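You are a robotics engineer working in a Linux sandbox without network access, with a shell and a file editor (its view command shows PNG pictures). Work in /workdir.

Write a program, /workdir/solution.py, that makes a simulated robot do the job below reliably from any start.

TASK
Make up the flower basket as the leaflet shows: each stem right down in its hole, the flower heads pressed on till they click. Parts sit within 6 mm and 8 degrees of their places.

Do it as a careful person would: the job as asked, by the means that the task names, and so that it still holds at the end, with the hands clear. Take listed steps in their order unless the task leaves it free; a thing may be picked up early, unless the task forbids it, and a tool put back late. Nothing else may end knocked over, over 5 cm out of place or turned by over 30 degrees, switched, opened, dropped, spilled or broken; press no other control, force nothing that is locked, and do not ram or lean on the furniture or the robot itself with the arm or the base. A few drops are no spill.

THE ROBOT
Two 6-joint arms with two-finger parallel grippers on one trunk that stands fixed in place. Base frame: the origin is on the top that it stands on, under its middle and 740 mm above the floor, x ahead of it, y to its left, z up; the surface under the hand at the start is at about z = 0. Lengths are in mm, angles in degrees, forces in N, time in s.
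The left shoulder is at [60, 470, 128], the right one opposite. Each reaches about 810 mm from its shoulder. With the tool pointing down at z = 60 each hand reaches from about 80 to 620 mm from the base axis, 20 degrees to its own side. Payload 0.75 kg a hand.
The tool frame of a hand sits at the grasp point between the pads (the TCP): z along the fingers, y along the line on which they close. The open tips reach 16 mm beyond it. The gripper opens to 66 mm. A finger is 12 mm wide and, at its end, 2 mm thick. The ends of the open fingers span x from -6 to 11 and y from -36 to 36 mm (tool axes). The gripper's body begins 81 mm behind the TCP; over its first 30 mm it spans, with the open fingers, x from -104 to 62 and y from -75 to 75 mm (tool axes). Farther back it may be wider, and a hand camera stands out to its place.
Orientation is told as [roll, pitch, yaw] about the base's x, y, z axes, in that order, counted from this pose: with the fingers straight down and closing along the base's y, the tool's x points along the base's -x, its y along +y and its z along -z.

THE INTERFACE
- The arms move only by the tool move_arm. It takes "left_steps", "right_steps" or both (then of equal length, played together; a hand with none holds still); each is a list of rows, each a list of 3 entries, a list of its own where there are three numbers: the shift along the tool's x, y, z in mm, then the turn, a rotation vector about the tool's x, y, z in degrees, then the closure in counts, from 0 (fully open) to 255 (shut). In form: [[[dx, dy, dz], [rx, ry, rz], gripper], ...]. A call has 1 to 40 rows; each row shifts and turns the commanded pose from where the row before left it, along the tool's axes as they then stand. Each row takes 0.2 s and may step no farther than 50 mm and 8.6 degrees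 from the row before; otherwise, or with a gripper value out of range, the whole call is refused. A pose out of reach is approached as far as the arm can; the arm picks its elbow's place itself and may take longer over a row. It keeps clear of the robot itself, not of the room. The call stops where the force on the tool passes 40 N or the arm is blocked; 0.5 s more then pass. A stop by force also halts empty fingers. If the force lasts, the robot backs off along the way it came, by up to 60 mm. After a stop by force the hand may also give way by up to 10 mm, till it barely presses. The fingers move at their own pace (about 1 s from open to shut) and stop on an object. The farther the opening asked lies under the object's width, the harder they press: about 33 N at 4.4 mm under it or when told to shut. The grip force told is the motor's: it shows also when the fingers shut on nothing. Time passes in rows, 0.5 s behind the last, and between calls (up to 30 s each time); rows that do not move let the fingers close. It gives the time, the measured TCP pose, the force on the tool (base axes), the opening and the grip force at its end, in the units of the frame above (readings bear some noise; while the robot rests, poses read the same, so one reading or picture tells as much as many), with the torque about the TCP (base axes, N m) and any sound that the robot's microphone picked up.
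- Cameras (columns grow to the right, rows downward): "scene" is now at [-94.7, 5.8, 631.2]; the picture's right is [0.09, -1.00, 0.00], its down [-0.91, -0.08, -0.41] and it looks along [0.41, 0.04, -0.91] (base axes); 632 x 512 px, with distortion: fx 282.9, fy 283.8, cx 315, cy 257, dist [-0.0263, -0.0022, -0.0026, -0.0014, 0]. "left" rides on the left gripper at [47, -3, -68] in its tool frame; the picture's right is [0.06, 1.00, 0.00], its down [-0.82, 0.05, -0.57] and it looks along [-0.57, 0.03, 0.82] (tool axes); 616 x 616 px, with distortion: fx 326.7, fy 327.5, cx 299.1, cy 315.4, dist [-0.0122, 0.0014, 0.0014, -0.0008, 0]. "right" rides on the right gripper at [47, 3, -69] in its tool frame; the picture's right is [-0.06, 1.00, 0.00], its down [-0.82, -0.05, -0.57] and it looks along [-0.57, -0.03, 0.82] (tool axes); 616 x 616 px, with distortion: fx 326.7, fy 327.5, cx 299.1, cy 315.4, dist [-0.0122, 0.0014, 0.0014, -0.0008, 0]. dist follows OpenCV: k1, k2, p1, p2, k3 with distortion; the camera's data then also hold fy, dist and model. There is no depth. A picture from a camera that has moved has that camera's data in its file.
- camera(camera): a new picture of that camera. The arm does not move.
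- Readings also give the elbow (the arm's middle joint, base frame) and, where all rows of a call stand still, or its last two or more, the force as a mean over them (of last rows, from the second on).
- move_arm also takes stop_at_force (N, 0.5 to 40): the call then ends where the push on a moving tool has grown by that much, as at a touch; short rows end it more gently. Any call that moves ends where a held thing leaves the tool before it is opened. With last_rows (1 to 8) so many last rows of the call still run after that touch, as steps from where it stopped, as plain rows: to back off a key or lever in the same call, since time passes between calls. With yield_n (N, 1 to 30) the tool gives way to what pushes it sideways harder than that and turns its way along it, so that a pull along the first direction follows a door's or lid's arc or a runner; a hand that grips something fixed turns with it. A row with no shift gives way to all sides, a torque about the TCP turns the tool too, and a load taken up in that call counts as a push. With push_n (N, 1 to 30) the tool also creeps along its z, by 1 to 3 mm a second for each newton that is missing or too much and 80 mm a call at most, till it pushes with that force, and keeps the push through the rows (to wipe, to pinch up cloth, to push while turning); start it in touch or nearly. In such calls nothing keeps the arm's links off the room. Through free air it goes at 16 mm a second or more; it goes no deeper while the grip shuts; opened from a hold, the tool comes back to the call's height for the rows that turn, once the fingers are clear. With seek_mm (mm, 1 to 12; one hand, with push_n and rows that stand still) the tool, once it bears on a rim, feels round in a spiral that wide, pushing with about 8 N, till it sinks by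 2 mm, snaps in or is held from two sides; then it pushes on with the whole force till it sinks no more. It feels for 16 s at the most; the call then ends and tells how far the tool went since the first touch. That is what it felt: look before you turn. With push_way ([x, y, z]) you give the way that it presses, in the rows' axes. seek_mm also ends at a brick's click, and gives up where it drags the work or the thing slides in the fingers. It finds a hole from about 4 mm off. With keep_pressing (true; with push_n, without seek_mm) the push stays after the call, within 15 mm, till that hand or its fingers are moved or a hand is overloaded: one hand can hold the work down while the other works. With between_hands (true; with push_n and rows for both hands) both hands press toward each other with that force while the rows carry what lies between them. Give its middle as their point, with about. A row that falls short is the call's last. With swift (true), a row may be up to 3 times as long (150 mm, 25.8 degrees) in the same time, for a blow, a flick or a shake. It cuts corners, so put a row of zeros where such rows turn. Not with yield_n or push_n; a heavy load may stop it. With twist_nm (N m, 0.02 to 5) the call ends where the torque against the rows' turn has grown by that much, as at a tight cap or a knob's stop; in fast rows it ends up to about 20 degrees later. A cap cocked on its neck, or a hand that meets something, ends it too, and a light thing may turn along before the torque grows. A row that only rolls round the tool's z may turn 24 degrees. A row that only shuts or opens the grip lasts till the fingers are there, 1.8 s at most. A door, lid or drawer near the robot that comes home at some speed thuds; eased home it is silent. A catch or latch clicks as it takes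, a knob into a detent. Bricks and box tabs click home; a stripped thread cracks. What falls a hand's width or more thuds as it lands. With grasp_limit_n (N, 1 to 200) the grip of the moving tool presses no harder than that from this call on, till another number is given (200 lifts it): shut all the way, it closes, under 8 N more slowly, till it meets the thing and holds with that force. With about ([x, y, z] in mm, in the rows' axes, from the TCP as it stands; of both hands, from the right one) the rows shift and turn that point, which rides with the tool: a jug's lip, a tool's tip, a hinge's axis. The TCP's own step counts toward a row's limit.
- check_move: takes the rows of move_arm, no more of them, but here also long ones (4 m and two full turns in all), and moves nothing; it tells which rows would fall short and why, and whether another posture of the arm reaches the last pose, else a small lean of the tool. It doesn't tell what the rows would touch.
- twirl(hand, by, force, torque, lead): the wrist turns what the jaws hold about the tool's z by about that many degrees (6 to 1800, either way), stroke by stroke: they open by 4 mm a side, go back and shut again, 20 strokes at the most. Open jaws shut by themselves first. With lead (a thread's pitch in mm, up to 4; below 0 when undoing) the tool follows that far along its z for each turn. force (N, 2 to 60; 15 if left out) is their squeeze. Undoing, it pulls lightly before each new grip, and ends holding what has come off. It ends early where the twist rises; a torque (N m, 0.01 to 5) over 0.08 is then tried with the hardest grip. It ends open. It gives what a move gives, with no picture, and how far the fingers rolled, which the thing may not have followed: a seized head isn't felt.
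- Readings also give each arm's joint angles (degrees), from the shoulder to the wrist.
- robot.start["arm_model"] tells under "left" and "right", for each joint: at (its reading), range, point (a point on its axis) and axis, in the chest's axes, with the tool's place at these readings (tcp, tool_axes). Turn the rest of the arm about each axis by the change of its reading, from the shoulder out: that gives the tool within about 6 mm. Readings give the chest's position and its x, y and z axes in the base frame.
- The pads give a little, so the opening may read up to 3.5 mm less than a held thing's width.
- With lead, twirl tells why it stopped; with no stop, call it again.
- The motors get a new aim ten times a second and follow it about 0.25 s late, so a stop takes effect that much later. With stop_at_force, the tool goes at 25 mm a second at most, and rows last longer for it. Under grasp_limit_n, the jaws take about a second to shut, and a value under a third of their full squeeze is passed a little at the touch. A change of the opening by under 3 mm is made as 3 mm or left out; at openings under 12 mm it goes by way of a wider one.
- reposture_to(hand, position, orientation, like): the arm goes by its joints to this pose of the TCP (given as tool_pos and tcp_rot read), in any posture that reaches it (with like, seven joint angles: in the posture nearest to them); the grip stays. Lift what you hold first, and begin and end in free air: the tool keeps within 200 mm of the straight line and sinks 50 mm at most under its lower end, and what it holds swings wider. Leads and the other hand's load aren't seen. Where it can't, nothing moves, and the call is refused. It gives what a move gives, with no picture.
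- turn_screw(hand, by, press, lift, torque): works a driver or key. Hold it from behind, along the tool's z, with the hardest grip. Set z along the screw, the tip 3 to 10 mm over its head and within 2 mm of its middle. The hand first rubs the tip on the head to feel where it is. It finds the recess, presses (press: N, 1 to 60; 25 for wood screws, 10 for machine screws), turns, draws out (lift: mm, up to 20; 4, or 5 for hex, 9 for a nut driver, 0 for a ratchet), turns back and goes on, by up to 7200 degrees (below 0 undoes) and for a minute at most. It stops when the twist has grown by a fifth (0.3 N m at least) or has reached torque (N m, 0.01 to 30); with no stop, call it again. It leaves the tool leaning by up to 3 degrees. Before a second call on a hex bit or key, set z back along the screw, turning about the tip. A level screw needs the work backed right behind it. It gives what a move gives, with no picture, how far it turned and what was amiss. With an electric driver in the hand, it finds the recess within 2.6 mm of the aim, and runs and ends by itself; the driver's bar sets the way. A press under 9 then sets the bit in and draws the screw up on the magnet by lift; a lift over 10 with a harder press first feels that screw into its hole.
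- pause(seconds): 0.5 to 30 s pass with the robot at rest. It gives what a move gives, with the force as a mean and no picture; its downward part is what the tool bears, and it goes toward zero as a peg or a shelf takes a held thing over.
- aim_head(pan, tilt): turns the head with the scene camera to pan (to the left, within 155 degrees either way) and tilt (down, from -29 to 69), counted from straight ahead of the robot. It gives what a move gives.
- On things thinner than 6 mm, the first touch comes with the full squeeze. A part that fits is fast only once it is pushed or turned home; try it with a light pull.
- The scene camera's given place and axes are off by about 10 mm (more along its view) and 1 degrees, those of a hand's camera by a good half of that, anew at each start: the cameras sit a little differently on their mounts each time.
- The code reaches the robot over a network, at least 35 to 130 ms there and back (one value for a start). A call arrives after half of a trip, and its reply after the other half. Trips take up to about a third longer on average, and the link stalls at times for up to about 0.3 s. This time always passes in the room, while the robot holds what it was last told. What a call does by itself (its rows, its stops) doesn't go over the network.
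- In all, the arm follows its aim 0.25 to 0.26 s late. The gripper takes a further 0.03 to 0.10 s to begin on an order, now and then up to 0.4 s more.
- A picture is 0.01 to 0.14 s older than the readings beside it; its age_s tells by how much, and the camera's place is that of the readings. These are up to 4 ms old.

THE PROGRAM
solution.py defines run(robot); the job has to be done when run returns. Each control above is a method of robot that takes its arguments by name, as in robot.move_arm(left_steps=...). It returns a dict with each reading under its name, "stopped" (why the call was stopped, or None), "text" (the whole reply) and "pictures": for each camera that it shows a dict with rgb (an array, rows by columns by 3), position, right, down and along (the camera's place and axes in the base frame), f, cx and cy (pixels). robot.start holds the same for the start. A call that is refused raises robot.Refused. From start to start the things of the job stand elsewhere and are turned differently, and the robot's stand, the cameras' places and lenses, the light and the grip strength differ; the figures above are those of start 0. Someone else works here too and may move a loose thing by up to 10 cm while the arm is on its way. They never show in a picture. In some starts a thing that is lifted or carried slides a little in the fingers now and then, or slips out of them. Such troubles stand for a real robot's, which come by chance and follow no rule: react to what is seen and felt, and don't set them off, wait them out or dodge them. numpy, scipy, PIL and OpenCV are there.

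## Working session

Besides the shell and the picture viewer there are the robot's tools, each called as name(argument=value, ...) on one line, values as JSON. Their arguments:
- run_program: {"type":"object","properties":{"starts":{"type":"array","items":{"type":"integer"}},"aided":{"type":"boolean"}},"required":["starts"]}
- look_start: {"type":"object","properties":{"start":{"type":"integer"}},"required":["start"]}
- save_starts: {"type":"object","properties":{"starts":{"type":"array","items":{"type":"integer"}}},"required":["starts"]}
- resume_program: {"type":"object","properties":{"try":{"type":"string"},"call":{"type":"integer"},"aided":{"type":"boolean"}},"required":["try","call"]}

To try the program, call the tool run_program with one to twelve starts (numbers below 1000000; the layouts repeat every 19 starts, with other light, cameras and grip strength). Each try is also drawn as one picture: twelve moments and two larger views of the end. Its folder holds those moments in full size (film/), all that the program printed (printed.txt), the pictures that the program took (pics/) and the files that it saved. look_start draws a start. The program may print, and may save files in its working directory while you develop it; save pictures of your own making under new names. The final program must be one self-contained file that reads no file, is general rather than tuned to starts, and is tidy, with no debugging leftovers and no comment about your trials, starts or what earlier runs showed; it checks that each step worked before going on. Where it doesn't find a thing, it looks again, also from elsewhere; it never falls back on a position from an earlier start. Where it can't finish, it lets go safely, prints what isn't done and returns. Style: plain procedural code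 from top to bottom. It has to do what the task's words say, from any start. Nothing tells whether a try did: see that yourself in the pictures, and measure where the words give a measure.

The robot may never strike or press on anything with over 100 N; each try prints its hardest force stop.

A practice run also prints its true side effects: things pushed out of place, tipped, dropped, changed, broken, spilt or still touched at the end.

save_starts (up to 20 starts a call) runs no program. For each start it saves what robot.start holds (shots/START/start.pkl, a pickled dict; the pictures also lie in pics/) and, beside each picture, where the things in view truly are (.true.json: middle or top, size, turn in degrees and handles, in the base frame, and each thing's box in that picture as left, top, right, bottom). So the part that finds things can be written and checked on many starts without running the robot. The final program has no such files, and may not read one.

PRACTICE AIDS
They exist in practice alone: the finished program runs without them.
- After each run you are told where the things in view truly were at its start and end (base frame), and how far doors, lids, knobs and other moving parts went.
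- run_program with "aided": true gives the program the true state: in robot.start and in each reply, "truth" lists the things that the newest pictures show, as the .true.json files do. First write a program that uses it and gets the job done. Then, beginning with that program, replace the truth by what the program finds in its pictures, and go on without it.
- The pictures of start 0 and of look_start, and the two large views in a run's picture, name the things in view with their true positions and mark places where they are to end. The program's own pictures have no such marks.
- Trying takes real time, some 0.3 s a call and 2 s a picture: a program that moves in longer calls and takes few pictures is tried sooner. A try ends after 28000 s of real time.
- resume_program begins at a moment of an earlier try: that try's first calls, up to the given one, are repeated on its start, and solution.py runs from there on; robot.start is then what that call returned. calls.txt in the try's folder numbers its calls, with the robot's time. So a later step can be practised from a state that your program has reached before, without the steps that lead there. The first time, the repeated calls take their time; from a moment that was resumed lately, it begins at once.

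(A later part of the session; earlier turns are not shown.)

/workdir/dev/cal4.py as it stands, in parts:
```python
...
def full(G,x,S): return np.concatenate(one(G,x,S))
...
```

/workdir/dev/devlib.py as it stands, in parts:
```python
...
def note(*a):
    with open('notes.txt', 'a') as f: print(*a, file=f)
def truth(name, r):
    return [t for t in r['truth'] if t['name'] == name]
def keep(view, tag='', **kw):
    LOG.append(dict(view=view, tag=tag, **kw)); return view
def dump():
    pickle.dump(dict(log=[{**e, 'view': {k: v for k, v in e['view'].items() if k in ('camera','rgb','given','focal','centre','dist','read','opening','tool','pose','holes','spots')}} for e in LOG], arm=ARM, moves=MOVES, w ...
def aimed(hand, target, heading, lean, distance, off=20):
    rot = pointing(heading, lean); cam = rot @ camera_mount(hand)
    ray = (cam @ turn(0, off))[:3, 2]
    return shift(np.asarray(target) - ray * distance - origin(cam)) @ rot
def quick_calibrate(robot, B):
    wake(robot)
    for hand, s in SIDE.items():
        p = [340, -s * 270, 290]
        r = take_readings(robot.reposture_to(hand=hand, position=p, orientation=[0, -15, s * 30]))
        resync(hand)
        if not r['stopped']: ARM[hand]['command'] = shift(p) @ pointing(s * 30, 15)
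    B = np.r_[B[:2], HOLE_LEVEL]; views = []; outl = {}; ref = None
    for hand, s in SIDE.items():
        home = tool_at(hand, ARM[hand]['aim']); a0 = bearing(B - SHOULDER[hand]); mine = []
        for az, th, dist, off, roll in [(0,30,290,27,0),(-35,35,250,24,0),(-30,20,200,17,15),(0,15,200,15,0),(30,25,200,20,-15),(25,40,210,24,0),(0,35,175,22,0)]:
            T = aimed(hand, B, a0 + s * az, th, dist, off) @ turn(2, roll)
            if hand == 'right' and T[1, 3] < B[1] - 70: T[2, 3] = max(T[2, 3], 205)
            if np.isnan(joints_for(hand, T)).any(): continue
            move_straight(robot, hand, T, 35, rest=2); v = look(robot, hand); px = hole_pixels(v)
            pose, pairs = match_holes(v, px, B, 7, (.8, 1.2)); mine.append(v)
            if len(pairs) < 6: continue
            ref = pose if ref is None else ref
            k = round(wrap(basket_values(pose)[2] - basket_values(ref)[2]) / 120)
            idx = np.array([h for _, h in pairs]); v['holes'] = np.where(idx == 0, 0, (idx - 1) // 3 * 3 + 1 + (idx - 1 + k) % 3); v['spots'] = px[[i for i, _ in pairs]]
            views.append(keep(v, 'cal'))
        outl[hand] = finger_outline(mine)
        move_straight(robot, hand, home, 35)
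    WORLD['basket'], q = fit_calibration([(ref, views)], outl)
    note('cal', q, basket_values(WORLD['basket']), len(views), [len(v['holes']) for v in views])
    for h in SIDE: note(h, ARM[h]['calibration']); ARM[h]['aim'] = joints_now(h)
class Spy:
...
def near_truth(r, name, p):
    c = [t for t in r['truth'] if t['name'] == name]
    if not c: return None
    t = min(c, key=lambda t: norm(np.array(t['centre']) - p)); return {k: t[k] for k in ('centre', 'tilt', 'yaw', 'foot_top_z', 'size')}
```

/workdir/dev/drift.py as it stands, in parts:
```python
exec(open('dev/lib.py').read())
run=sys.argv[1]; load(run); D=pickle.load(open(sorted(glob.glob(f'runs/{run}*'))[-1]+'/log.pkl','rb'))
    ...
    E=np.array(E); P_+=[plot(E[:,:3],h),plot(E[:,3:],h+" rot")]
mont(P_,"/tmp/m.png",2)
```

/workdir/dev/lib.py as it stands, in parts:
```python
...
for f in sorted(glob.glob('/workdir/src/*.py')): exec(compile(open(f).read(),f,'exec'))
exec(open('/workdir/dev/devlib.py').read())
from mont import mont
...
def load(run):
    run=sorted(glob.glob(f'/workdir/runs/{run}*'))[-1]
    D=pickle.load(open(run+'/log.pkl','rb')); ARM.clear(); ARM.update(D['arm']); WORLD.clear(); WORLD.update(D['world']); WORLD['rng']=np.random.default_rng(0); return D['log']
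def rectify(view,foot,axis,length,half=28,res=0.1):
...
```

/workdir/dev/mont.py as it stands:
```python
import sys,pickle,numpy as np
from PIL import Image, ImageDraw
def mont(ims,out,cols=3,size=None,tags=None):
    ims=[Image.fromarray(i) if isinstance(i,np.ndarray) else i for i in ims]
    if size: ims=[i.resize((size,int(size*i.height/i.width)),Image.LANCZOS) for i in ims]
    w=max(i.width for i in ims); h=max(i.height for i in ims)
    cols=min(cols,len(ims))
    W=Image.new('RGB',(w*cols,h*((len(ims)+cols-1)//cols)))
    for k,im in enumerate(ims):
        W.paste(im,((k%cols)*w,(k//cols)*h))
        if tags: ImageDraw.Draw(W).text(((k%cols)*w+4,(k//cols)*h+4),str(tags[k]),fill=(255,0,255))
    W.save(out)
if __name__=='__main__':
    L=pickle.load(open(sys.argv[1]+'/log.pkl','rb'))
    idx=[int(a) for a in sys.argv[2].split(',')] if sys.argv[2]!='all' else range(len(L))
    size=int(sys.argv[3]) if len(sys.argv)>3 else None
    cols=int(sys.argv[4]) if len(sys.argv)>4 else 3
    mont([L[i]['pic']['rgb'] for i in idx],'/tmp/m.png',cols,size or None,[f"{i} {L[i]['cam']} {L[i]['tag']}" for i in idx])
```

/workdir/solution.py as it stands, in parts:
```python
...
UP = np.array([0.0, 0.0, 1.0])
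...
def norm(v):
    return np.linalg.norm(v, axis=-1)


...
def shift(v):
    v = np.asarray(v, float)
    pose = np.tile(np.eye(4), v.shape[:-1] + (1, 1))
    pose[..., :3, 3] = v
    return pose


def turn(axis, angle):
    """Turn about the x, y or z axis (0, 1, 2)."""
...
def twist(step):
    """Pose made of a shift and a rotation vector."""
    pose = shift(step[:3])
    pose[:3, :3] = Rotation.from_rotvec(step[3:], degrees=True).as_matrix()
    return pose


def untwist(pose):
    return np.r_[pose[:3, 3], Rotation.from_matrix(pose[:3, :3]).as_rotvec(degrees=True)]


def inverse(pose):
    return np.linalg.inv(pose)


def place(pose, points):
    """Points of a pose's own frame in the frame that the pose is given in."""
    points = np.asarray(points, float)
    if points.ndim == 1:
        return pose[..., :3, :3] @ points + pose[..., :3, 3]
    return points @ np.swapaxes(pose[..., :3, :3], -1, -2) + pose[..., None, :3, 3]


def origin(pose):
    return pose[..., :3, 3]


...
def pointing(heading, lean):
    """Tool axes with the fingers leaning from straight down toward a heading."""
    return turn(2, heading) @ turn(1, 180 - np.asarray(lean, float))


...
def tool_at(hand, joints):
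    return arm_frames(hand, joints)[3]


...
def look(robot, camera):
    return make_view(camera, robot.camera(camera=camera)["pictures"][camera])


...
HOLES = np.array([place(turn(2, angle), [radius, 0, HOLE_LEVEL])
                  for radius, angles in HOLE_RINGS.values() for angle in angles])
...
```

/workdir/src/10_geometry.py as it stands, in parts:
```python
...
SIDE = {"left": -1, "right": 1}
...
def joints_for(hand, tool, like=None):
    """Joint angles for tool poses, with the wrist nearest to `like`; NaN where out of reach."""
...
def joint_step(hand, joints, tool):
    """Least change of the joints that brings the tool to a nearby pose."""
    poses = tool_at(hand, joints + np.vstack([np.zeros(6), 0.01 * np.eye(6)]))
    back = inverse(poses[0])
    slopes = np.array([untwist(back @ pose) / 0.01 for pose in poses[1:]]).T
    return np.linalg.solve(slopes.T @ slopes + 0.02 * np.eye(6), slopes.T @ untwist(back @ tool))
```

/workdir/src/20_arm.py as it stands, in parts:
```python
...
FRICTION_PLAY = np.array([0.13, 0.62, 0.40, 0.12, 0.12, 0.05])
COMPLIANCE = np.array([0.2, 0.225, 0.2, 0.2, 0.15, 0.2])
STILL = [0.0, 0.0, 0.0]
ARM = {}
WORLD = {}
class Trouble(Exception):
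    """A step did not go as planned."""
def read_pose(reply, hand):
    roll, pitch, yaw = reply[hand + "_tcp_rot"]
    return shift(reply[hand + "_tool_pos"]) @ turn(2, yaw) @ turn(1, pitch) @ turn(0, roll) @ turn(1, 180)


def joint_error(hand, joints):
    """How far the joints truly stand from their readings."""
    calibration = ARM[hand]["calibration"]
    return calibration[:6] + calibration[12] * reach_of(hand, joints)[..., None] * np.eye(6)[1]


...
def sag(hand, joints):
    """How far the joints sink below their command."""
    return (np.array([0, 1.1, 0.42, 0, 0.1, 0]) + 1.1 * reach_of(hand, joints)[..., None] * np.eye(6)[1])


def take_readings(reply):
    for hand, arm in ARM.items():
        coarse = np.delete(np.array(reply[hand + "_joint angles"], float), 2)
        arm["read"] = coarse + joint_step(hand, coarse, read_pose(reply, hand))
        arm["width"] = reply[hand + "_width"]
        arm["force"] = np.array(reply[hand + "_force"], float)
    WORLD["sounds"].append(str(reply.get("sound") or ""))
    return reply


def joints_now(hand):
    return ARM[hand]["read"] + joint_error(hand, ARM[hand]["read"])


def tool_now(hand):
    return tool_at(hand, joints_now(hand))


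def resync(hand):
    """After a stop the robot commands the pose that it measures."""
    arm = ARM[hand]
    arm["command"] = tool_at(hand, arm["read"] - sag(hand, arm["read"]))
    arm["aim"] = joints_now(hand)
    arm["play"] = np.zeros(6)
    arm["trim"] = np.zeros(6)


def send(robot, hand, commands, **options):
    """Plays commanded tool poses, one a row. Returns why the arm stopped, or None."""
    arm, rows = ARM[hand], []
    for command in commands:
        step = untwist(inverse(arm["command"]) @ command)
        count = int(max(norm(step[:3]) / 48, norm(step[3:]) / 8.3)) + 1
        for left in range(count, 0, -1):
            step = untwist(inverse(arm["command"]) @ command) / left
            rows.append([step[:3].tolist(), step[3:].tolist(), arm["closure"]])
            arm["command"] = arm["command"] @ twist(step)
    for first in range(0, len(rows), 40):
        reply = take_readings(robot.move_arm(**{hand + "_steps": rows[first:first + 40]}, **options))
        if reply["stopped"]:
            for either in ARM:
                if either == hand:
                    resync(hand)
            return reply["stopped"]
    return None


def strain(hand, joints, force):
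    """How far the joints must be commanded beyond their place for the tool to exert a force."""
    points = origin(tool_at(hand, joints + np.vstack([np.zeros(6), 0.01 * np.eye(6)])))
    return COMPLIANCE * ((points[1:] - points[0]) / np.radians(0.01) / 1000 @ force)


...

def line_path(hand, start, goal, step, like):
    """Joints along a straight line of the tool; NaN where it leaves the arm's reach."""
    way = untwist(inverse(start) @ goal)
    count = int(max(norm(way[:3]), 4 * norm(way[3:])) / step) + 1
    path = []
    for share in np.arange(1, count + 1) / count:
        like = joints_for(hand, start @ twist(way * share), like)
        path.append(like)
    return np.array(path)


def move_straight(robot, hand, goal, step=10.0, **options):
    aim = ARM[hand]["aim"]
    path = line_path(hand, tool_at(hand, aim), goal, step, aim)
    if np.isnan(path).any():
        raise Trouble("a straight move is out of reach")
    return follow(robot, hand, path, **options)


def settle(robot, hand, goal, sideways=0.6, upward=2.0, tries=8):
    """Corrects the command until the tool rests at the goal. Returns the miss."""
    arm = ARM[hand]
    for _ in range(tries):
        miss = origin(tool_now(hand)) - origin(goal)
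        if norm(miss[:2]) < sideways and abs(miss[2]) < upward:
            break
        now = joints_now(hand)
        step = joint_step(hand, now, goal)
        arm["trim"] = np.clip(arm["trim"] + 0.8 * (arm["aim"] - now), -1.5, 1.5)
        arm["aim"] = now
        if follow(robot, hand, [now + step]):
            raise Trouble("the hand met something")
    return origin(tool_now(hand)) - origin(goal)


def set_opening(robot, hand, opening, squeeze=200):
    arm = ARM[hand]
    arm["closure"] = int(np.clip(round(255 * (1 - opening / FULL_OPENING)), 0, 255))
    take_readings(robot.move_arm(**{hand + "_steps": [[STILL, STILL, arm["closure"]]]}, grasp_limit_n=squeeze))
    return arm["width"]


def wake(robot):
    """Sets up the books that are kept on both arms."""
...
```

```bash
cd /workdir && cat runs/013_start8/notes.txt | cut -c1-160
```

```text
start [-1.  -2.8 -8. ] q-cmd [-0.05  0.38  0.52  0.    0.51  0.5 ] 3.4
still [-0.7 -2.3 -8.4] q-cmd [-0.05  0.45  0.52 -0.02  0.34  0.17] 4.6
still [-0.7 -2.4 -8.4] q-cmd [-0.05  0.43  0.54 -0.02  0.34  0.16] 5.7
still [-0.7 -2.3 -8.5] q-cmd [-0.05  0.45  0.53 -0.02  0.33  0.17] 6.9
still [-0.6 -2.2 -8.5] q-cmd [-0.05  0.48  0.5  -0.02  0.34  0.16] 8.1
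down10 [-0.4 -0.9 -4.9] q-cmd [-0.01  0.43  0.01 -0.    0.46  0.09] 8.8
z-1 [-0.5 -1.3 -5.6] q-cmd [-0.02  0.43  0.11  0.01  0.46  0.07] 9.6
z-1 [-0.5 -1.2 -4.7] q-cmd [-0.01  0.37  0.05  0.    0.48  0.08] 10.3
z-1 [-0.4 -1.2 -4.9] q-cmd [-0.03  0.38  0.07  0.01  0.44  0.07] 11.1
z-1 [-0.7 -1.1 -5.1] q-cmd [ 0.01  0.38  0.12 -0.01  0.4   0.12] 11.9
z-1 [-0.7 -1.4 -5.9] q-cmd [-0.01  0.35  0.31 -0.    0.24  0.1 ] 12.6
z-1 [-0.7 -1.3 -5. ] q-cmd [ 0.    0.35  0.15 -0.    0.41  0.1 ] 13.4
z-1 [-0.9 -1.5 -6.1] q-cmd [ 0.01  0.33  0.39 -0.01  0.19  0.12] 14.2
z-1 [-0.9 -1.5 -5.5] q-cmd [ 0.01  0.31  0.3  -0.01  0.3   0.11] 14.9
z-1 [-0.8 -1.4 -4.8] q-cmd [ 0.01  0.32  0.15 -0.    0.44  0.1 ] 15.7
z-1 [-0.6 -0.9 -5.5] q-cmd [ 0.01  0.5  -0.02 -0.    0.52  0.11] 16.4
z-4 slow [-0.9 -0.8 -6.6] q-cmd [ 0.05  0.64 -0.08 -0.01  0.64  0.14] 20.2
z-4 slow [-0.6 -0.2 -4.1] q-cmd [ 0.06  0.53 -0.3  -0.02  0.68  0.15] 24.0
z-4 slow [-0.6 -0.1 -4.3] q-cmd [ 0.04  0.56 -0.31  0.04  0.66  0.01] 27.7
z-4 slow [-0.4  0.  -5. ] q-cmd [ 0.03  0.68 -0.38  0.06  0.71 -0.01] 31.5
z-4 slow [-0.3  0.2 -3.4] q-cmd [ 0.05  0.66 -0.67 -0.01  1.01  0.13] 35.2
z-4 slow [-0.6  0.  -4.3] q-cmd [ 0.07  0.69 -0.57 -0.01  0.99  0.15] 39.0
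z-4 rest [-0.4  0.5 -2.5] q-cmd [ 0.06  0.61 -0.74  0.04  1.03  0.02] 41.1
z-4 rest [-0.9 -0.7 -4.4] q-cmd [ 0.04  0.5  -0.24  0.05  0.73  0.  ] 43.3
z-4 rest [-0.5  0.4 -3.5] q-cmd [ 0.06  0.63 -0.58  0.04  0.85  0.03] 45.5
z-4 rest [-0.7  0.5 -4. ] q-cmd [ 0.07  0.65 -0.51  0.1   0.76 -0.09] 47.6
z-4 rest [-0.4  1.1 -3.4] q-cmd [ 0.1   0.75 -0.79  0.03  0.95  0.06] 49.8
z-4 rest [-0.8  0.3 -3.7] q-cmd [ 0.07  0.6  -0.5   0.1   0.8  -0.1 ] 52.0
rep z-2 [-1.3 -0.5 -4.9] q-cmd [ 0.08  0.5  -0.1   0.09  0.5  -0.08] 52.7
rep z-2 [-1.2 -0.3 -4.7] q-cmd [ 0.08  0.53 -0.18  0.09  0.55 -0.08] 53.5
rep z-2 [-1.5 -0.6 -4.4] q-cmd [ 0.09  0.39 -0.01  0.07  0.42 -0.05] 54.3
rep z-2 [-1.2 -0.2 -3.6] q-cmd [ 0.08  0.44 -0.23  0.09  0.6  -0.07] 55.0
rep z-2 [-1.8 -1.1 -4.7] q-cmd [ 0.09  0.36  0.08  0.08  0.47 -0.06] 56.0
rep z-2 [-1.5 -0.6 -4.1] q-cmd [ 0.09  0.38 -0.04  0.08  0.46 -0.06] 56.7
rep z-2 [-1.4 -0.5 -3.4] q-cmd [ 0.09  0.36 -0.16  0.09  0.6  -0.08] 57.5
rep z-2 [-1.3 -0.3 -4. ] q-cmd [ 0.09  0.44 -0.17  0.08  0.53 -0.07] 58.3
far [  0.8   2.5 -12.4] q-cmd [ 0.15  1.26  0.88  0.03 -0.23 -0.26] 60.3
far [-0.1 -1.4 -4. ] q-cmd [-0.16  0.26  0.12  0.31  0.42 -0.03] 62.0
```

```bash
cd /workdir && cat > dev/dead.py <<'EOF'
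exec(open('dev/lib.py').read())
R=[]
for run in sys.argv[1:]:
  load(run); D=pickle.load(open(sorted(glob.glob(f'runs/{run}*'))[-1]+'/log.pkl','rb'))
  for h in SIDE:
    prev=None
    for m in D['moves'][2:]:
        r=m['r']
        coarse=np.delete(np.array(r[h+'_joint angles'],float),2); q=coarse+joint_step(h,coarse,read_pose(r,h)); c=joints_for(h,m['cmd'][h],q)
        if prev is not None and not np.allclose(prev[1],c,atol=1e-3) and abs(r[h+'_force'][2])<6.5 and abs(q[4])>20:
            R.append(np.r_[q-prev[0],c-prev[1],q-c-sag(h,q),prev[0]-prev[1]-sag(h,q),h=='left',int(run)])
        prev=(q,c)
R=np.array(R); ims=[]
for j in range(6):
    im=np.full((400,500,3),255,np.uint8)
    for v in np.arange(-1,1.1,.25): cv2.line(im,(0,int(200-v*180)),(500,int(200-v*180)),(200,200,200) if v else (0,0,0)); cv2.putText(im,str(v),(0,int(200-v*180)),0,.4,(0,0,0))
    cv2.line(im,(250,0),(250,400),(0,0,0))
    for r in R:
        x=np.arcsinh(r[j]/.1)*38+250; y=200-r[12+j]*180
        cv2.circle(im,(int(x),int(y)),2,[(255,0,0),(0,0,255),(255,150,0),(0,160,160)][int(r[24])+2*int(r[25]%4==0)],-1)
    cv2.putText(im,f'q{j+1}: q-cmd-sag vs asinh(dq/.1)',(60,14),0,.5,(0,0,0)); ims.append(im)
mont(ims,'/tmp/m.png',3)
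EOF
python3 dev/dead.py 010 012
```

```text
(no output)
```

View /tmp/m.png

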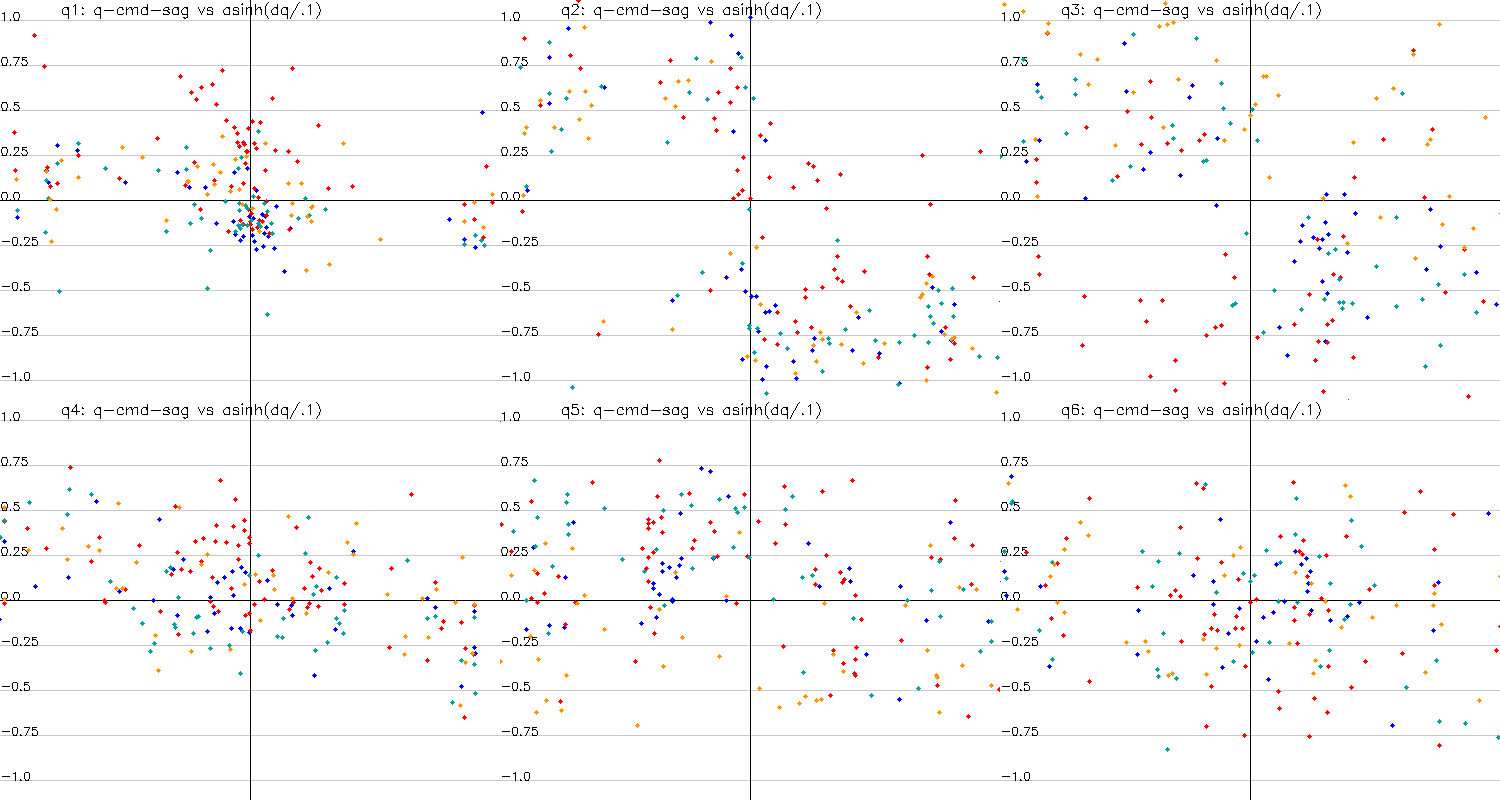

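```bash
cd /workdir
python3 - <<'EOF'
s=open('src/20_arm.py').read()
a=s.index('def resync'); b=s.index('def strain')
s=s[:a]+'''def resync(hand):
    """After a stop the arm is commanded to stay where it is."""
    arm = ARM[hand]
    arm["command"] = tool_at(hand, arm["read"] - sag(hand, arm["read"]))
    arm["aim"], arm["play"] = joints_now(hand), np.zeros(6)


def command_for(hand, joints, force=STILL):
    """Tool pose to command for the joints to end at given angles, ahead of their sag and friction."""
    arm = ARM[hand]
    arm["play"] = np.clip(arm["play"] + (joints - arm["aim"]) / 0.03, -1, 1)
    arm["aim"] = joints
    lead = FRICTION_PLAY * arm["play"] - sag(hand, joints) + strain(hand, joints, force)
    return tool_at(hand, joints - joint_error(hand, joints) + lead)


def swing(robot, hand, joints):
    """Moves the arm by its joints. Returns why it stopped, or None."""
    arm = ARM[hand]
    command = command_for(hand, joints)
    position = origin(command).round(1)
    yaw, pitch, roll = Rotation.from_matrix((command @ turn(1, 180))[:3, :3]).as_euler("ZYX", degrees=True).round(1)
    reply = robot.reposture_to(hand=hand, position=position.tolist(), orientation=[roll, pitch, yaw],
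                               like=np.insert(joints, 2, 0).tolist())
    arm["command"] = shift(position) @ turn(2, yaw) @ turn(1, pitch) @ turn(0, roll) @ turn(1, 180)
    if take_readings(reply)["stopped"]:
        resync(hand)
    return reply["stopped"]


'''+s[b:]
a=s.index('def strain'); b=s.index('def line_path')
s=s[:a]+'''def levers(hand, joints, point=STILL):
    """How far a point of the tool goes for one degree of each joint."""
    points = place(tool_at(hand, joints + np.vstack([np.zeros(6), 0.01 * np.eye(6)])), point)
    return (points[1:] - points[0]) / 0.01


def strain(hand, joints, force):
    """How far the joints must be commanded beyond their place for the tool to exert a force."""
    return COMPLIANCE * np.degrees(levers(hand, joints)) @ force / 1000


def follow(robot, hand, path, rest=1, forces=None, **options):
    """Leads the joints along a path. Returns why the arm stopped, or None."""
    arm, rows = ARM[hand], []
    for joints, force in zip(path, np.zeros((len(path), 3)) if forces is None else forces):
        command = command_for(hand, joints, force)
        step = untwist(inverse(arm["command"]) @ command)
        for left in range(int(max(norm(step[:3]) / 48, norm(step[3:]) / 8.3)) + 1, 0, -1):
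            step = (untwist(inverse(arm["command"]) @ command) / left).round(1)
            rows.append([step[:3].tolist(), step[3:].tolist(), arm["closure"]])
            arm["command"] = arm["command"] @ twist(step)
    rows += [[STILL, STILL, arm["closure"]]] * rest
    for first in range(0, len(rows), 40):
        reply = take_readings(robot.move_arm(**{hand + "_steps": rows[first:first + 40]}, **options))
        if reply["stopped"]:
            resync(hand)
            return reply["stopped"]
    return None


'''+s[b:]
s=s.replace("return COMPLIANCE * np.degrees(levers(hand, joints)) @ force / 1000","return COMPLIANCE * (np.degrees(levers(hand, joints)) @ force) / 1000")
a=s.index('def settle'); b=s.index('def set_opening')
s=s[:a]+'''def nudge(robot, hand, point, target, step=2.5):
    """Takes a point of the tool to a target close by. Small sideways misses are made good by the wrist,
    which has the least friction. Returns what is left of the miss."""
    aim = ARM[hand]["aim"]
    miss = target - place(tool_now(hand), point)
    fine = miss * [1, 1, 0] * (norm(miss[:2]) < 3)
    slopes = levers(hand, aim, point)[:, :2]
    shares = slopes * np.array([0.05, 0, 0.01, 1, 1, 0.5])[:, None]
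    correction = 0.85 * shares @ np.linalg.solve(slopes.T @ shares, fine[:2])
    rise = miss[2] - correction @ levers(hand, aim, point)[:, 2]
    way = np.r_[(miss - fine)[:2], rise * (abs(rise) > 1.2)]
    path = line_path(hand, tool_at(hand, aim), shift(way) @ tool_at(hand, aim), step, aim) + correction
    if np.isnan(path).any() or follow(robot, hand, path):
        raise Trouble("the hand could not be set in place")
    return target - place(tool_now(hand), point)


'''+s[b:]
s=s.replace('''        resync(hand)
        ARM[hand]["command"] = ARM[hand]["command"].copy()''','''        resync(hand)''')
open('src/20_arm.py','w').write(s)
s=open('dev/devlib.py').read()
a=s.index("        p = [340"); b=s.index("    B = np.r_[B[:2], HOLE")
s=s[:a]+"        swing(robot, hand, joints_for(hand, shift([340, -s * 270, 290]) @ pointing(s * 30, 15)))\n"+s[b:]
s=s.replace("ARM[h]['aim'] = joints_now(h)","ARM[h]['aim'] = ARM[h]['aim'] + joint_error(h, ARM[h]['aim'])")
open('dev/devlib.py','w').write(s)
EOF
cat > dev/e12.py <<'EOF'
def run(robot):
    robot=Spy(robot)
    try: go(robot)
    finally: dump()
def go(robot):
    wake(robot); rng=np.random.default_rng(1)
    for hand,s in SIDE.items(): swing(robot, hand, joints_for(hand, shift([340, -s * 270, 290]) @ pointing(s * 30, 15)))
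    for h,s in SIDE.items():
        E=[]
        for k in range(9):
            while True:
                lean=rng.uniform(15,50); R=pointing(s*rng.uniform(30,80),lean); foot=np.array([3,0,9.])+R[:3,:3].T@[0,0,-(65 if s>0 else 22)]
                p=np.r_[rng.uniform(240,380),rng.uniform(-60,60),130 if s>0 else 170]; G=shift(p)@R@shift(-foot); q=joints_for(h,shift([0,0,25])@G)
                if not np.isnan(q).any() and q[4]>20 and q[2]>50: break
            swing(robot,h,q); e=[p+[0,0,25]-place(tool_now(h),foot)]
            for z in (12,8,5,2,-1,-5): e.append(nudge(robot,h,foot,p+[0,0,z]))
            e=np.array(e); note(h,norm(e[:,:2]),e[:,2]); E.append(e)
        E=np.array(E); note('rms',np.sqrt((E[...,:2]**2).sum(-1).mean(0)),E[...,2].mean(0))
        swing(robot, h, joints_for(h, shift([340, -s * 270, 290]) @ pointing(s * 30, 15)))
EOF
cat src/[1-4]*.py dev/devlib.py dev/e12.py > solution.py
```

```text
(no output)
```

run_program(starts=[21], aided=true)

```text
start 21: the program ran to its end; ended at 176 s after 130 calls; force stops 0; side effects: none; picture: runs/014_start21/film.png
truly, at the start (base frame, mm): foam-filled basket middle [314.0, 40.0, 31.0], turned -90.0 degrees; short stem middle [262.0, -125.0, 44.0], turned -85.0 degrees; long stem middle [320.0, -119.0, 59.0], turned -85.0 degrees; leaf sprig middle [277.0, -289.0, 48.0], turned -85.0 degrees; short stem middle [267.0, -179.0, 44.0], turned -85.0 degrees; long stem middle [325.0, -174.0, 59.0], turned -85.0 degrees; leaf sprig middle [335.0, -283.0, 48.0], turned -85.0 degrees; short stem middle [272.0, -234.0, 44.0], turned -85.0 degrees; long stem middle [330.0, -229.0, 59.0], turned -85.0 degrees; leaf sprig middle [388.0, -223.0, 48.0], turned -85.0 degrees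; lily middle [381.0, -169.0, 89.0], turned -85.0 degrees; cosmos head middle [267.0, 332.0, 17.0], turned -86.0 degrees; pompom head middle [341.0, 337.0, 24.0], turned -86.0 degrees; cosmos head middle [272.0, 262.0, 17.0], turned -86.0 degrees; pompom head middle [346.0, 268.0, 24.0], turned -86.0 degrees; cosmos head middle [278.0, 192.0, 17.0], turned -86.0 degrees
truly, at the end (base frame, mm): foam-filled basket middle [314.0, 40.0, 31.0], turned -90.0 degrees; short stem middle [262.0, -125.0, 44.0], turned -85.0 degrees; long stem middle [320.0, -119.0, 59.0], turned -85.0 degrees; leaf sprig middle [277.0, -289.0, 48.0], turned -85.0 degrees; short stem middle [267.0, -179.0, 44.0], turned -85.0 degrees; long stem middle [325.0, -174.0, 59.0], turned -85.0 degrees; leaf sprig middle [335.0, -283.0, 48.0], turned -85.0 degrees; short stem middle [272.0, -234.0, 44.0], turned -85.0 degrees; long stem middle [330.0, -229.0, 59.0], turned -85.0 degrees; leaf sprig middle [388.0, -223.0, 48.0], turned -85.0 degrees; lily middle [381.0, -169.0, 89.0], turned -85.0 degrees; cosmos head middle [267.0, 332.0, 17.0], turned -86.0 degrees; pompom head middle [341.0, 337.0, 24.0], turned -86.0 degrees; cosmos head middle [272.0, 262.0, 17.0], turned -86.0 degrees; pompom head middle [346.0, 268.0, 24.0], turned -86.0 degrees; cosmos head middle [278.0, 192.0, 17.0], turned -86.0 degrees
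```

```bash
cd /workdir && cat runs/014_start21/notes.txt | cut -c1-160
```

```text
left [0.81 0.42 0.66 0.64 0.7  0.48 0.74] [-0.11 -0.81  0.09 -0.01  0.57 -0.03  0.58]
left [0.38 0.59 0.41 0.3  0.33 0.07 0.22] [ 0.1   0.41 -0.3   0.1   0.91  0.2  -1.5 ]
left [1.36 0.58 1.11 1.05 0.34 0.15 0.45] [ 2.44 -2.67 -0.27  0.02  1.22 -1.48 -0.38]
left [0.16 0.5  0.66 0.53 0.75 0.43 1.03] [ 2.69 -4.01 -0.01  0.39  1.09 -1.51 -0.41]
left [1.17 1.34 1.15 0.21 0.58 0.41 0.12] [ 0.28  3.38 -0.72 -0.82 -1.92  1.88 -2.42]
left [0.73 0.19 0.38 0.51 0.97 0.81 0.7 ] [ 0.36 -0.45  0.15  0.25  0.35 -0.34 -0.35]
left [1.62 0.93 0.36 0.81 1.03 2.05 0.48] [ 1.33 -1.03 -0.73  0.47  1.29  0.07 -1.92]
left [0.8  0.46 0.93 1.06 0.96 0.66 0.7 ] [ 1.9  -1.99  2.42 -0.38 -2.31 -0.21 -1.9 ]
left [1.68 0.56 1.42 0.91 0.77 2.44 0.34] [ 0.37 -0.63 -0.13  0.68 -1.02  1.17 -0.33]
rms [1.09 0.69 0.86 0.73 0.76 1.15 0.6 ] [ 1.04 -0.87  0.06  0.08  0.02 -0.03 -0.96]
right [2.68 2.   1.3  1.21 0.53 0.47 0.18] [ 0.45 -0.5   0.02  0.41 -0.19 -0.79 -0.19]
right [0.63 2.23 1.21 0.68 0.02 0.57 0.55] [ 1.17  2.77 -1.43 -1.33  0.67 -0.63 -0.73]
right [3.39 2.89 0.41 0.68 0.71 1.27 0.09] [ 1.43 -1.02  0.44  0.65  0.64 -1.67 -0.87]
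right [1.39 0.96 0.61 0.62 1.55 1.18 0.08] [-0.57  2.43  1.13 -0.47 -0.16 -3.27  4.83]
right [1.42 0.98 0.54 0.82 1.25 0.98 2.  ] [ 0.87 -0.16 -0.37  0.43 -1.37  0.74  0.66]
right [1.06 0.8  0.06 0.72 0.07 0.67 0.66] [ 1.53 -1.69  1.21  0.51  0.12 -0.29 -0.59]
right [0.75 0.2  0.12 0.57 1.11 1.99 2.16] [ 0.39 -0.59  0.81 -0.48  0.51  0.28  0.78]
right [0.75 0.78 0.61 1.2  0.86 0.89 0.23] [-0.18 -0.8   0.32  1.92  2.61  0.1   0.01]
right [1.11 1.42 1.   1.97 0.49 0.55 2.08] [ 1.34 -1.36 -0.97  2.44 -0.07 -0.88 -0.26]
rms [1.72 1.58 0.77 1.03 0.88 1.05 1.24] [ 0.72 -0.1   0.13  0.45  0.31 -0.71  0.41]
```

```bash
cd /workdir
sed -i 's/correction = 0.85 \* shares/correction = np.interp(norm(fine), [0.5, 2], [0.45, 0.85]) * shares/' src/20_arm.py
cat > dev/e13.py <<'EOF'
GRIP=np.array([3,0,9.])
def run(robot):
    robot=Spy(robot)
    try: go(robot)
    finally: dump()
def go(robot):
    tb=truth('foam-filled basket',robot.start)[0]; B=np.array(tb['centre'])
    quick_calibrate(robot,B); Bk=WORLD['basket']; off=np.r_[origin(Bk)[:2]-B[:2],0]
    H=place(Bk,HOLES)
    def state(h,tag): note(tag,place(tool_now(h),GRIP),'F',ARM[h]['force'],'w',ARM[h]['width'],[k for k in robot.last if 'sound' in k])
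    def tr(c,name,p,tag='x'):
        keep(look(robot,c),tag,truth=robot.last['truth']); t=near_truth(robot.last,name,p); note('     ',name,t and (t['centre'],t['tilt'],t['foot_top_z'])); return t
    def pose(p,az,lean): return shift(p)@pointing(az,lean)@shift(-GRIP)
    def pick(h,p,az,lean,opening,squeeze=200):
        G=pose(p,az,lean)
        swing(robot,h,joints_for(h,shift([0,0,70])@G@shift([0,0,-30]))); set_opening(robot,h,opening); move_straight(robot,h,G@shift([0,0,-30]),12); keep(look(robot,h),'pre',truth=robot.last['truth']); move_straight(robot,h,G,6); nudge(robot,h,GRIP,p); state(h,'at grasp')
        set_opening(robot,h,0,squeeze); state(h,'closed'); keep(look(robot,h),'closed',truth=robot.last['truth'])
        move_straight(robot,h,shift([0,0,40])@G,5)
        move_straight(robot,h,pose(np.r_[p[:2],215],az,lean),20)
    def put(h,name,p,az,lean,target,depth,obs=None):
        G=pose(p,az,lean)
        move_straight(robot,h,shift([0,0,35])@G,20); move_straight(robot,h,G,6); nudge(robot,h,GRIP,p)
        t=tr(h,name,p,'over'); p=np.r_[(place(tool_now(h),GRIP)+target-t['centre'])[:2],p[2]]
        nudge(robot,h,GRIP,p); nudge(robot,h,GRIP,p); state(h,'corrected');  tr(h,name,p,'over')
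        if obs: keep(look(robot,obs),'obs',truth=robot.last['truth'])
        for d in depth:
            nudge(robot,h,GRIP,p-[0,0,d]); state(h,f'down {d}'); tr(h,name,p,'down')
        if obs: keep(look(robot,obs),'obs',truth=robot.last['truth'])
        q=joints_now(h); ARM[h]['aim']=q; ARM[h]['play']*=0; follow(robot,h,[q])
        set_opening(robot,h,min(66,ARM[h]['width']+20)); state(h,'open')
        move_straight(robot,h,shift([0,0,25])@tool_now(h)@shift([0,0,-20]),8); return tr(h,name,p,'released')
    def press(h,name,t,az,lean,opening):
        top=np.r_[t['centre'][:2]+off[:2]*.7,t['foot_top_z'][1]]; tip=np.array([8,0,16.])
        G=shift(top)@pointing(az,lean)@shift(-tip)
        set_opening(robot,h,opening); move_straight(robot,h,shift([0,0,12])@G,6)
        for z in (6,2,-2): nudge(robot,h,tip,top+[0,0,z])
        state(h,'touch'); tr(h,name,top,'touch'); keep(look(robot,'right'),'obs',truth=robot.last['truth'])
        q=joints_now(h); ARM[h]['aim']=q; f0=0
        for f in (4,8,12,16,20,24,27):
            follow(robot,h,[q]*4,forces=-np.outer(np.linspace(f0,f,4),UP)); f0=f; state(h,f'load {f}')
            if 'click' in robot.last['text']: note(robot.last['text'][-300:]); break
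        tr(h,name,top,'pressed'); q=joints_now(h); ARM[h]['aim']=q
        follow(robot,h,[q]*4,forces=-np.outer(np.linspace(f0,0,4),UP)); move_straight(robot,h,shift([0,0,40])@G,6); tr(h,name,top,'after'); keep(look(robot,'right'),'obs',truth=robot.last['truth'])
    Lg=sorted([t['centre'] for t in truth('long stem',robot.start)],key=lambda c:-c[1])
    k2,k=1+np.argsort(H[1:4,1])[[0,2]]; h='right'
    move_straight(robot,'left',aimed('left',H[0]+[0,0,30],-60,45,270,15),25)
    pick(h,np.r_[Lg[0][:2],4+95]+off*.5,35,30,36)
    t1=put(h,'long stem',np.r_[H[k][:2],55+95+8],60,38,H[k]-off,(5,12,25,43),'left')
    move_straight(robot,h,pose([340,-120,250],30,25),25)
    pick(h,np.r_[Lg[1][:2],4+95]+off*.5,20,20,36)
    t2=put(h,'long stem',np.r_[H[k2][:2],55+95+8],55,30,H[k2]-off,(5,12,25,43),'left')
    move_straight(robot,h,pose([340,-120,280],55,35),25)
    move_straight(robot,h,aimed(h,H[0]+[0,0,70],65,55,250,15),25)
    h='left'
    C=sorted([t['centre'] for t in truth('cosmos head',robot.start)],key=lambda c:c[1])
    P=sorted([t['centre'] for t in truth('pompom head',robot.start)],key=lambda c:c[1])
    pick(h,np.r_[P[0][:2],4+24]+off*.5,-35,25,56)
    t=put(h,'pompom head',np.r_[t2['centre'][:2]+off[:2],t2['foot_top_z'][1]+24+6],-58,35,np.array(t2['centre']),(4,8,11,14),'right')
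    press(h,'pompom head',t,-58,32,8)
    move_straight(robot,h,pose([330,150,240],-35,25),25)
    pick(h,np.r_[C[0][:2],4+22]+off*.5,-35,25,66,20)
    t=put(h,'cosmos head',np.r_[t1['centre'][:2]+off[:2],t1['foot_top_z'][1]+22+6],-55,25,np.array(t1['centre']),(4,8,11,14),'right')
    press(h,'cosmos head',t,-55,20,0)
EOF
cat src/[1-4]*.py dev/devlib.py dev/e13.py > solution.py
```

```text
(no output)
```

run_program(starts=[21], aided=true)

```text
start 21: the program ran to its end; ended at 237 s after 199 calls; force stops 0; side effects: none; picture: runs/015_start21/film.png
truly, at the start (base frame, mm): foam-filled basket middle [314.0, 40.0, 31.0], turned -90.0 degrees; short stem middle [262.0, -125.0, 44.0], turned -85.0 degrees; long stem middle [320.0, -119.0, 59.0], turned -85.0 degrees; leaf sprig middle [277.0, -289.0, 48.0], turned -85.0 degrees; short stem middle [267.0, -179.0, 44.0], turned -85.0 degrees; long stem middle [325.0, -174.0, 59.0], turned -85.0 degrees; leaf sprig middle [335.0, -283.0, 48.0], turned -85.0 degrees; short stem middle [272.0, -234.0, 44.0], turned -85.0 degrees; long stem middle [330.0, -229.0, 59.0], turned -85.0 degrees; leaf sprig middle [388.0, -223.0, 48.0], turned -85.0 degrees; lily middle [381.0, -169.0, 89.0], turned -85.0 degrees; cosmos head middle [267.0, 332.0, 17.0], turned -86.0 degrees; pompom head middle [341.0, 337.0, 24.0], turned -86.0 degrees; cosmos head middle [272.0, 262.0, 17.0], turned -86.0 degrees; pompom head middle [346.0, 268.0, 24.0], turned -86.0 degrees; cosmos head middle [278.0, 192.0, 17.0], turned -86.0 degrees
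truly, at the end (base frame, mm): foam-filled basket middle [314.0, 40.0, 31.0], turned -90.0 degrees; short stem middle [262.0, -125.0, 44.0], turned -85.0 degrees; long stem middle [293.0, 23.0, 61.0], turned -4.0 degrees; leaf sprig middle [277.0, -289.0, 48.0], turned -85.0 degrees; short stem middle [267.0, -179.0, 44.0], turned -85.0 degrees; long stem middle [164.0, -10.0, 5.0], turned -177.0 degrees; short stem middle [272.0, -234.0, 44.0], turned -85.0 degrees; lily middle [381.0, -169.0, 89.0], turned -85.0 degrees; cosmos head middle [267.0, 332.0, 17.0], turned -86.0 degrees; pompom head middle [341.0, 337.0, 24.0], turned -86.0 degrees; cosmos head middle [272.0, 262.0, 17.0], turned -86.0 degrees; pompom head middle [314.0, 14.0, 70.0], turned -100.0 degrees; cosmos head middle [276.0, 24.0, 69.0], turned -79.0 degrees; pompom head middle [352.0, 198.0, 24.0], turned -86.0 degrees; stem block middle [327.0, -201.0, 17.0], turned -85.0 degrees; bloom tray middle [308.0, 265.0, 7.0], turned -86.0 degrees
```

```bash
cd /workdir && cat runs/015_start21/notes.txt | cut -c1-130 | grep -v -E '^(right_|left_|chest|head pan)'
```

```text
cal 0.1669886336606794 [315.18  36.88   0.17] 14 [10, 10, 9, 10, 9, 9, 8, 10, 10, 8, 10, 8, 8, 6]
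left [ 0.52  0.27 -0.15 -0.   -1.4   7.96  1.72  4.28  6.88 -0.25  0.04  0.   -0.41]
right [-0.33  0.32 -0.36 -1.14  2.07 -0.66 -3.51 -3.53  0.56 -0.49  0.33 -0.71 -0.01]
at grasp [ 320.71 -121.06   98.9 ] F [ 0.3  0.2 -6.6] w 36.0 []
closed [ 321.69 -121.17   99.72] F [0.7 1.7 0.1] w 10.8 []
      long stem ([298.0, 72.0, 116.0], 8, [61.0, 171.0])
corrected [296.63  65.12 157.74] F [-0.8 -1.9 -5.4] w 10.8 []
      long stem ([296.0, 71.0, 116.0], 7, [60.0, 171.0])
down 5 [295.48  64.81 153.15] F [ 0.3 -0.4  3.7] w 10.8 []
      long stem ([294.0, 70.0, 111.0], 7, [56.0, 166.0])
down 12 [296.33  67.2  151.61] F [2.1 4.1 9.7] w 10.8 []
      long stem ([295.0, 72.0, 109.0], 6, [54.0, 164.0])
down 25 [296.77  69.66 151.57] F [ 2.4  3.9 18.1] w 10.8 []
      long stem ([295.0, 73.0, 109.0], 5, [54.0, 164.0])
down 43 [300.19  69.29 128.29] F [-0.3  0.  24. ] w 6.5 []
      long stem ([297.0, 71.0, 109.0], 6, [54.0, 164.0])
open [300.06  68.88 127.89] F [ 0.7  0.  -0.9] w 26.4 []
      long stem ([288.0, 23.0, 61.0], 86, [49.0, 73.0])
at grasp [ 325.51 -175.75   98.15] F [-0.4  0.3  2.1] w 36.6 []
closed [ 326.13 -175.82   97.33] F [1.4 1.9 5.1] w 10.5 []
      long stem ([300.0, 13.0, 119.0], 10, [64.0, 174.0])
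corrected [293.61   3.16 157.53] F [ 1.4  3.4 -4. ] w 10.8 []
      long stem ([295.0, 10.0, 119.0], 10, [64.0, 174.0])
down 5 [297.13   1.95 153.8 ] F [0.7 0.3 3.6] w 10.8 []
      long stem ([299.0, 9.0, 115.0], 10, [60.0, 170.0])
down 12 [295.51   3.81 147.45] F [2.2 3.  7.2] w 10.8 []
      long stem ([297.0, 11.0, 109.0], 10, [54.0, 164.0])
down 25 [297.16   7.93 147.86] F [ 0.9  2.2 16.5] w 10.8 []
      long stem ([298.0, 13.0, 109.0], 8, [54.0, 164.0])
down 43 [294.02   8.21 130.54] F [-1.3 -1.  26.4] w 7.1 []
      long stem ([295.0, 11.0, 109.0], 11, [54.0, 163.0])
open [294.14   8.33 130.84] F [1.7 4.3 0.2] w 27.3 []
      long stem ([288.0, 23.0, 61.0], 86, [49.0, 73.0])
at grasp [348.04 265.84  27.95] F [-3.4  1.1  2.1] w 56.1 []
closed [348.   266.51  27.74] F [-3.7  2.4  2.7] w 22.3 []
      pompom head ([292.0, 22.0, 97.0], 10, [74.0, 120.0])
corrected [287.42  21.69 103.59] F [-0.6  0.4 -5.6] w 22.6 []
      pompom head ([288.0, 21.0, 99.0], 10, [76.0, 123.0])
down 4 [288.92  22.41 100.96] F [ 0.  -1.8  4.2] w 22.6 []
      pompom head ([290.0, 22.0, 96.0], 10, [73.0, 120.0])
down 8 [287.69  23.84  94.94] F [ 1.  -2.2  4.9] w 22.6 []
      pompom head ([288.0, 23.0, 90.0], 10, [67.0, 114.0])
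down 11 [287.86  23.14  91.93] F [ 0.9 -1.2  5.4] w 22.6 []
      pompom head ([288.0, 23.0, 87.0], 10, [64.0, 111.0])
down 14 [287.14  23.95  89.02] F [ 0.4 -1.   4.3] w 22.6 []
      pompom head ([288.0, 24.0, 84.0], 10, [61.0, 108.0])
open [287.84  24.55  88.41] F [ 2.9 -5.   0.1] w 42.5 []
      pompom head ([308.0, 22.0, 69.0], 69, [44.0, 95.0])
touch [308.8   19.61 100.57] F [ 1.1 -1.4  3.9] w 7.1 []
      pompom head ([308.0, 22.0, 69.0], 69, [44.0, 95.0])
load 4 [307.57  22.13  93.38] F [ 2.2 -2.7  4.9] w 7.1 []
load 8 [307.67  22.13  91.38] F [ 2.2 -0.9  7. ] w 7.1 []
load 12 [307.65  23.31  88.31] F [-1.7  2.4  7.4] w 7.4 []
load 16 [308.16  23.81  86.81] F [-1.5  1.8 10. ] w 7.4 []
load 20 [308.36  23.82  86.01] F [ 1.4 -1.8 16.7] w 7.4 []
load 24 [308.76  24.54  85.49] F [-0.1  1.7 17.4] w 7.4 []
load 27 [309.17  25.78  84.66] F [-4.2 10.  20.5] w 7.4 []
      pompom head ([309.0, 23.0, 66.0], 71, [44.0, 89.0])
      pompom head ([309.0, 19.0, 69.0], 69, [44.0, 95.0])
at grasp [279.28 190.3   25.59] F [-4.5  5.2  1.4] w 66.0 []
closed [280.32 189.91  25.81] F [-3.5  3.5  2.5] w 35.6 []
      cosmos head ([288.0, 23.0, 90.0], 0, [77.0, 103.0])
corrected [289.39  20.4   99.57] F [-0.4  1.   2.5] w 34.1 []
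      cosmos head ([288.0, 23.0, 89.0], 0, [77.0, 102.0])
down 4 [289.48  20.19  96.98] F [ 1.4 -2.3  4.5] w 34.1 []
      cosmos head ([288.0, 22.0, 87.0], 0, [74.0, 99.0])
down 8 [289.06  19.29  94.79] F [ 1.2 -3.2  4.6] w 34.1 []
      cosmos head ([288.0, 22.0, 84.0], 0, [72.0, 97.0])
down 11 [287.03  18.25  92.02] F [ 0.6 -2.3  7.1] w 34.1 []
      cosmos head ([286.0, 21.0, 82.0], 0, [69.0, 94.0])
down 14 [286.5   16.11  89.25] F [-2.4 -0.9  9.5] w 34.1 []
      cosmos head ([286.0, 18.0, 79.0], 1, [66.0, 92.0])
open [287.1   15.69  88.86] F [ 3.1 -5.5  0.2] w 53.9 []
      cosmos head ([275.0, 25.0, 69.0], 51, [37.0, 101.0])
touch [276.91  21.35 107.87] F [ 0.3 -1.6  4.9] w 0.0 []
      cosmos head ([275.0, 25.0, 69.0], 51, [37.0, 101.0])
load 4 [276.08  22.74 103.22] F [ 0.9 -1.7  5. ] w 0.0 []
load 8 [275.86  23.41  98.59] F [ 0.  -2.   5.3] w 0.0 []
load 12 [276.16  24.05  96.17] F [ 0.9 -1.   6.8] w 0.0 []
load 16 [274.82  27.03  88.49] F [ 2.  -3.8  6.5] w 0.0 []
load 20 [273.28  28.21  86.45] F [ 0.5 -0.3  7.6] w 0.0 []
load 24 [272.15  27.    84.85] F [ 0.8 -3.7 13.6] w 0.0 []
load 27 [270.51  26.73  83.44] F [ 0.8 -4.2 15.1] w 0.0 []
      cosmos head ([277.0, 24.0, 65.0], 45, [35.0, 95.0])
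      cosmos head ([276.0, 24.0, 69.0], 49, [38.0, 100.0])
```

```bash
cd /workdir
sed -i "s/off\*.5,35,30,36)/off*.5,35,34,36)/; s/8\],60,38,H/8],60,34,H/; s/off\*.5,20,20,36)/off*.5,20,30,36)/; s/off\*.5,-35,25,56)/off*.5,-35,30,56)/; s/24+6\],-58,35,/24+6],-58,30,/" dev/e13.py; grep -n "pick(h,np\|=put" dev/e13.py | cut -c1-150; cat src/[1-4]*.py dev/devlib.py dev/e13.py > solution.py
```

```text
47:    pick(h,np.r_[Lg[0][:2],4+95]+off*.5,35,34,36)
48:    t1=put(h,'long stem',np.r_[H[k][:2],55+95+8],60,34,H[k]-off,(5,12,25,43),'left')
50:    pick(h,np.r_[Lg[1][:2],4+95]+off*.5,20,30,36)
51:    t2=put(h,'long stem',np.r_[H[k2][:2],55+95+8],55,30,H[k2]-off,(5,12,25,43),'left')
57:    pick(h,np.r_[P[0][:2],4+24]+off*.5,-35,30,56)
58:    t=put(h,'pompom head',np.r_[t2['centre'][:2]+off[:2],t2['foot_top_z'][1]+24+6],-58,30,np.array(t2['centre']),(4,8,11,14),'right')
61:    pick(h,np.r_[C[0][:2],4+22]+off*.5,-35,25,66,20)
62:    t=put(h,'cosmos head',np.r_[t1['centre'][:2]+off[:2],t1['foot_top_z'][1]+22+6],-55,25,np.array(t1['centre']),(4,8,11,14),'right')
```

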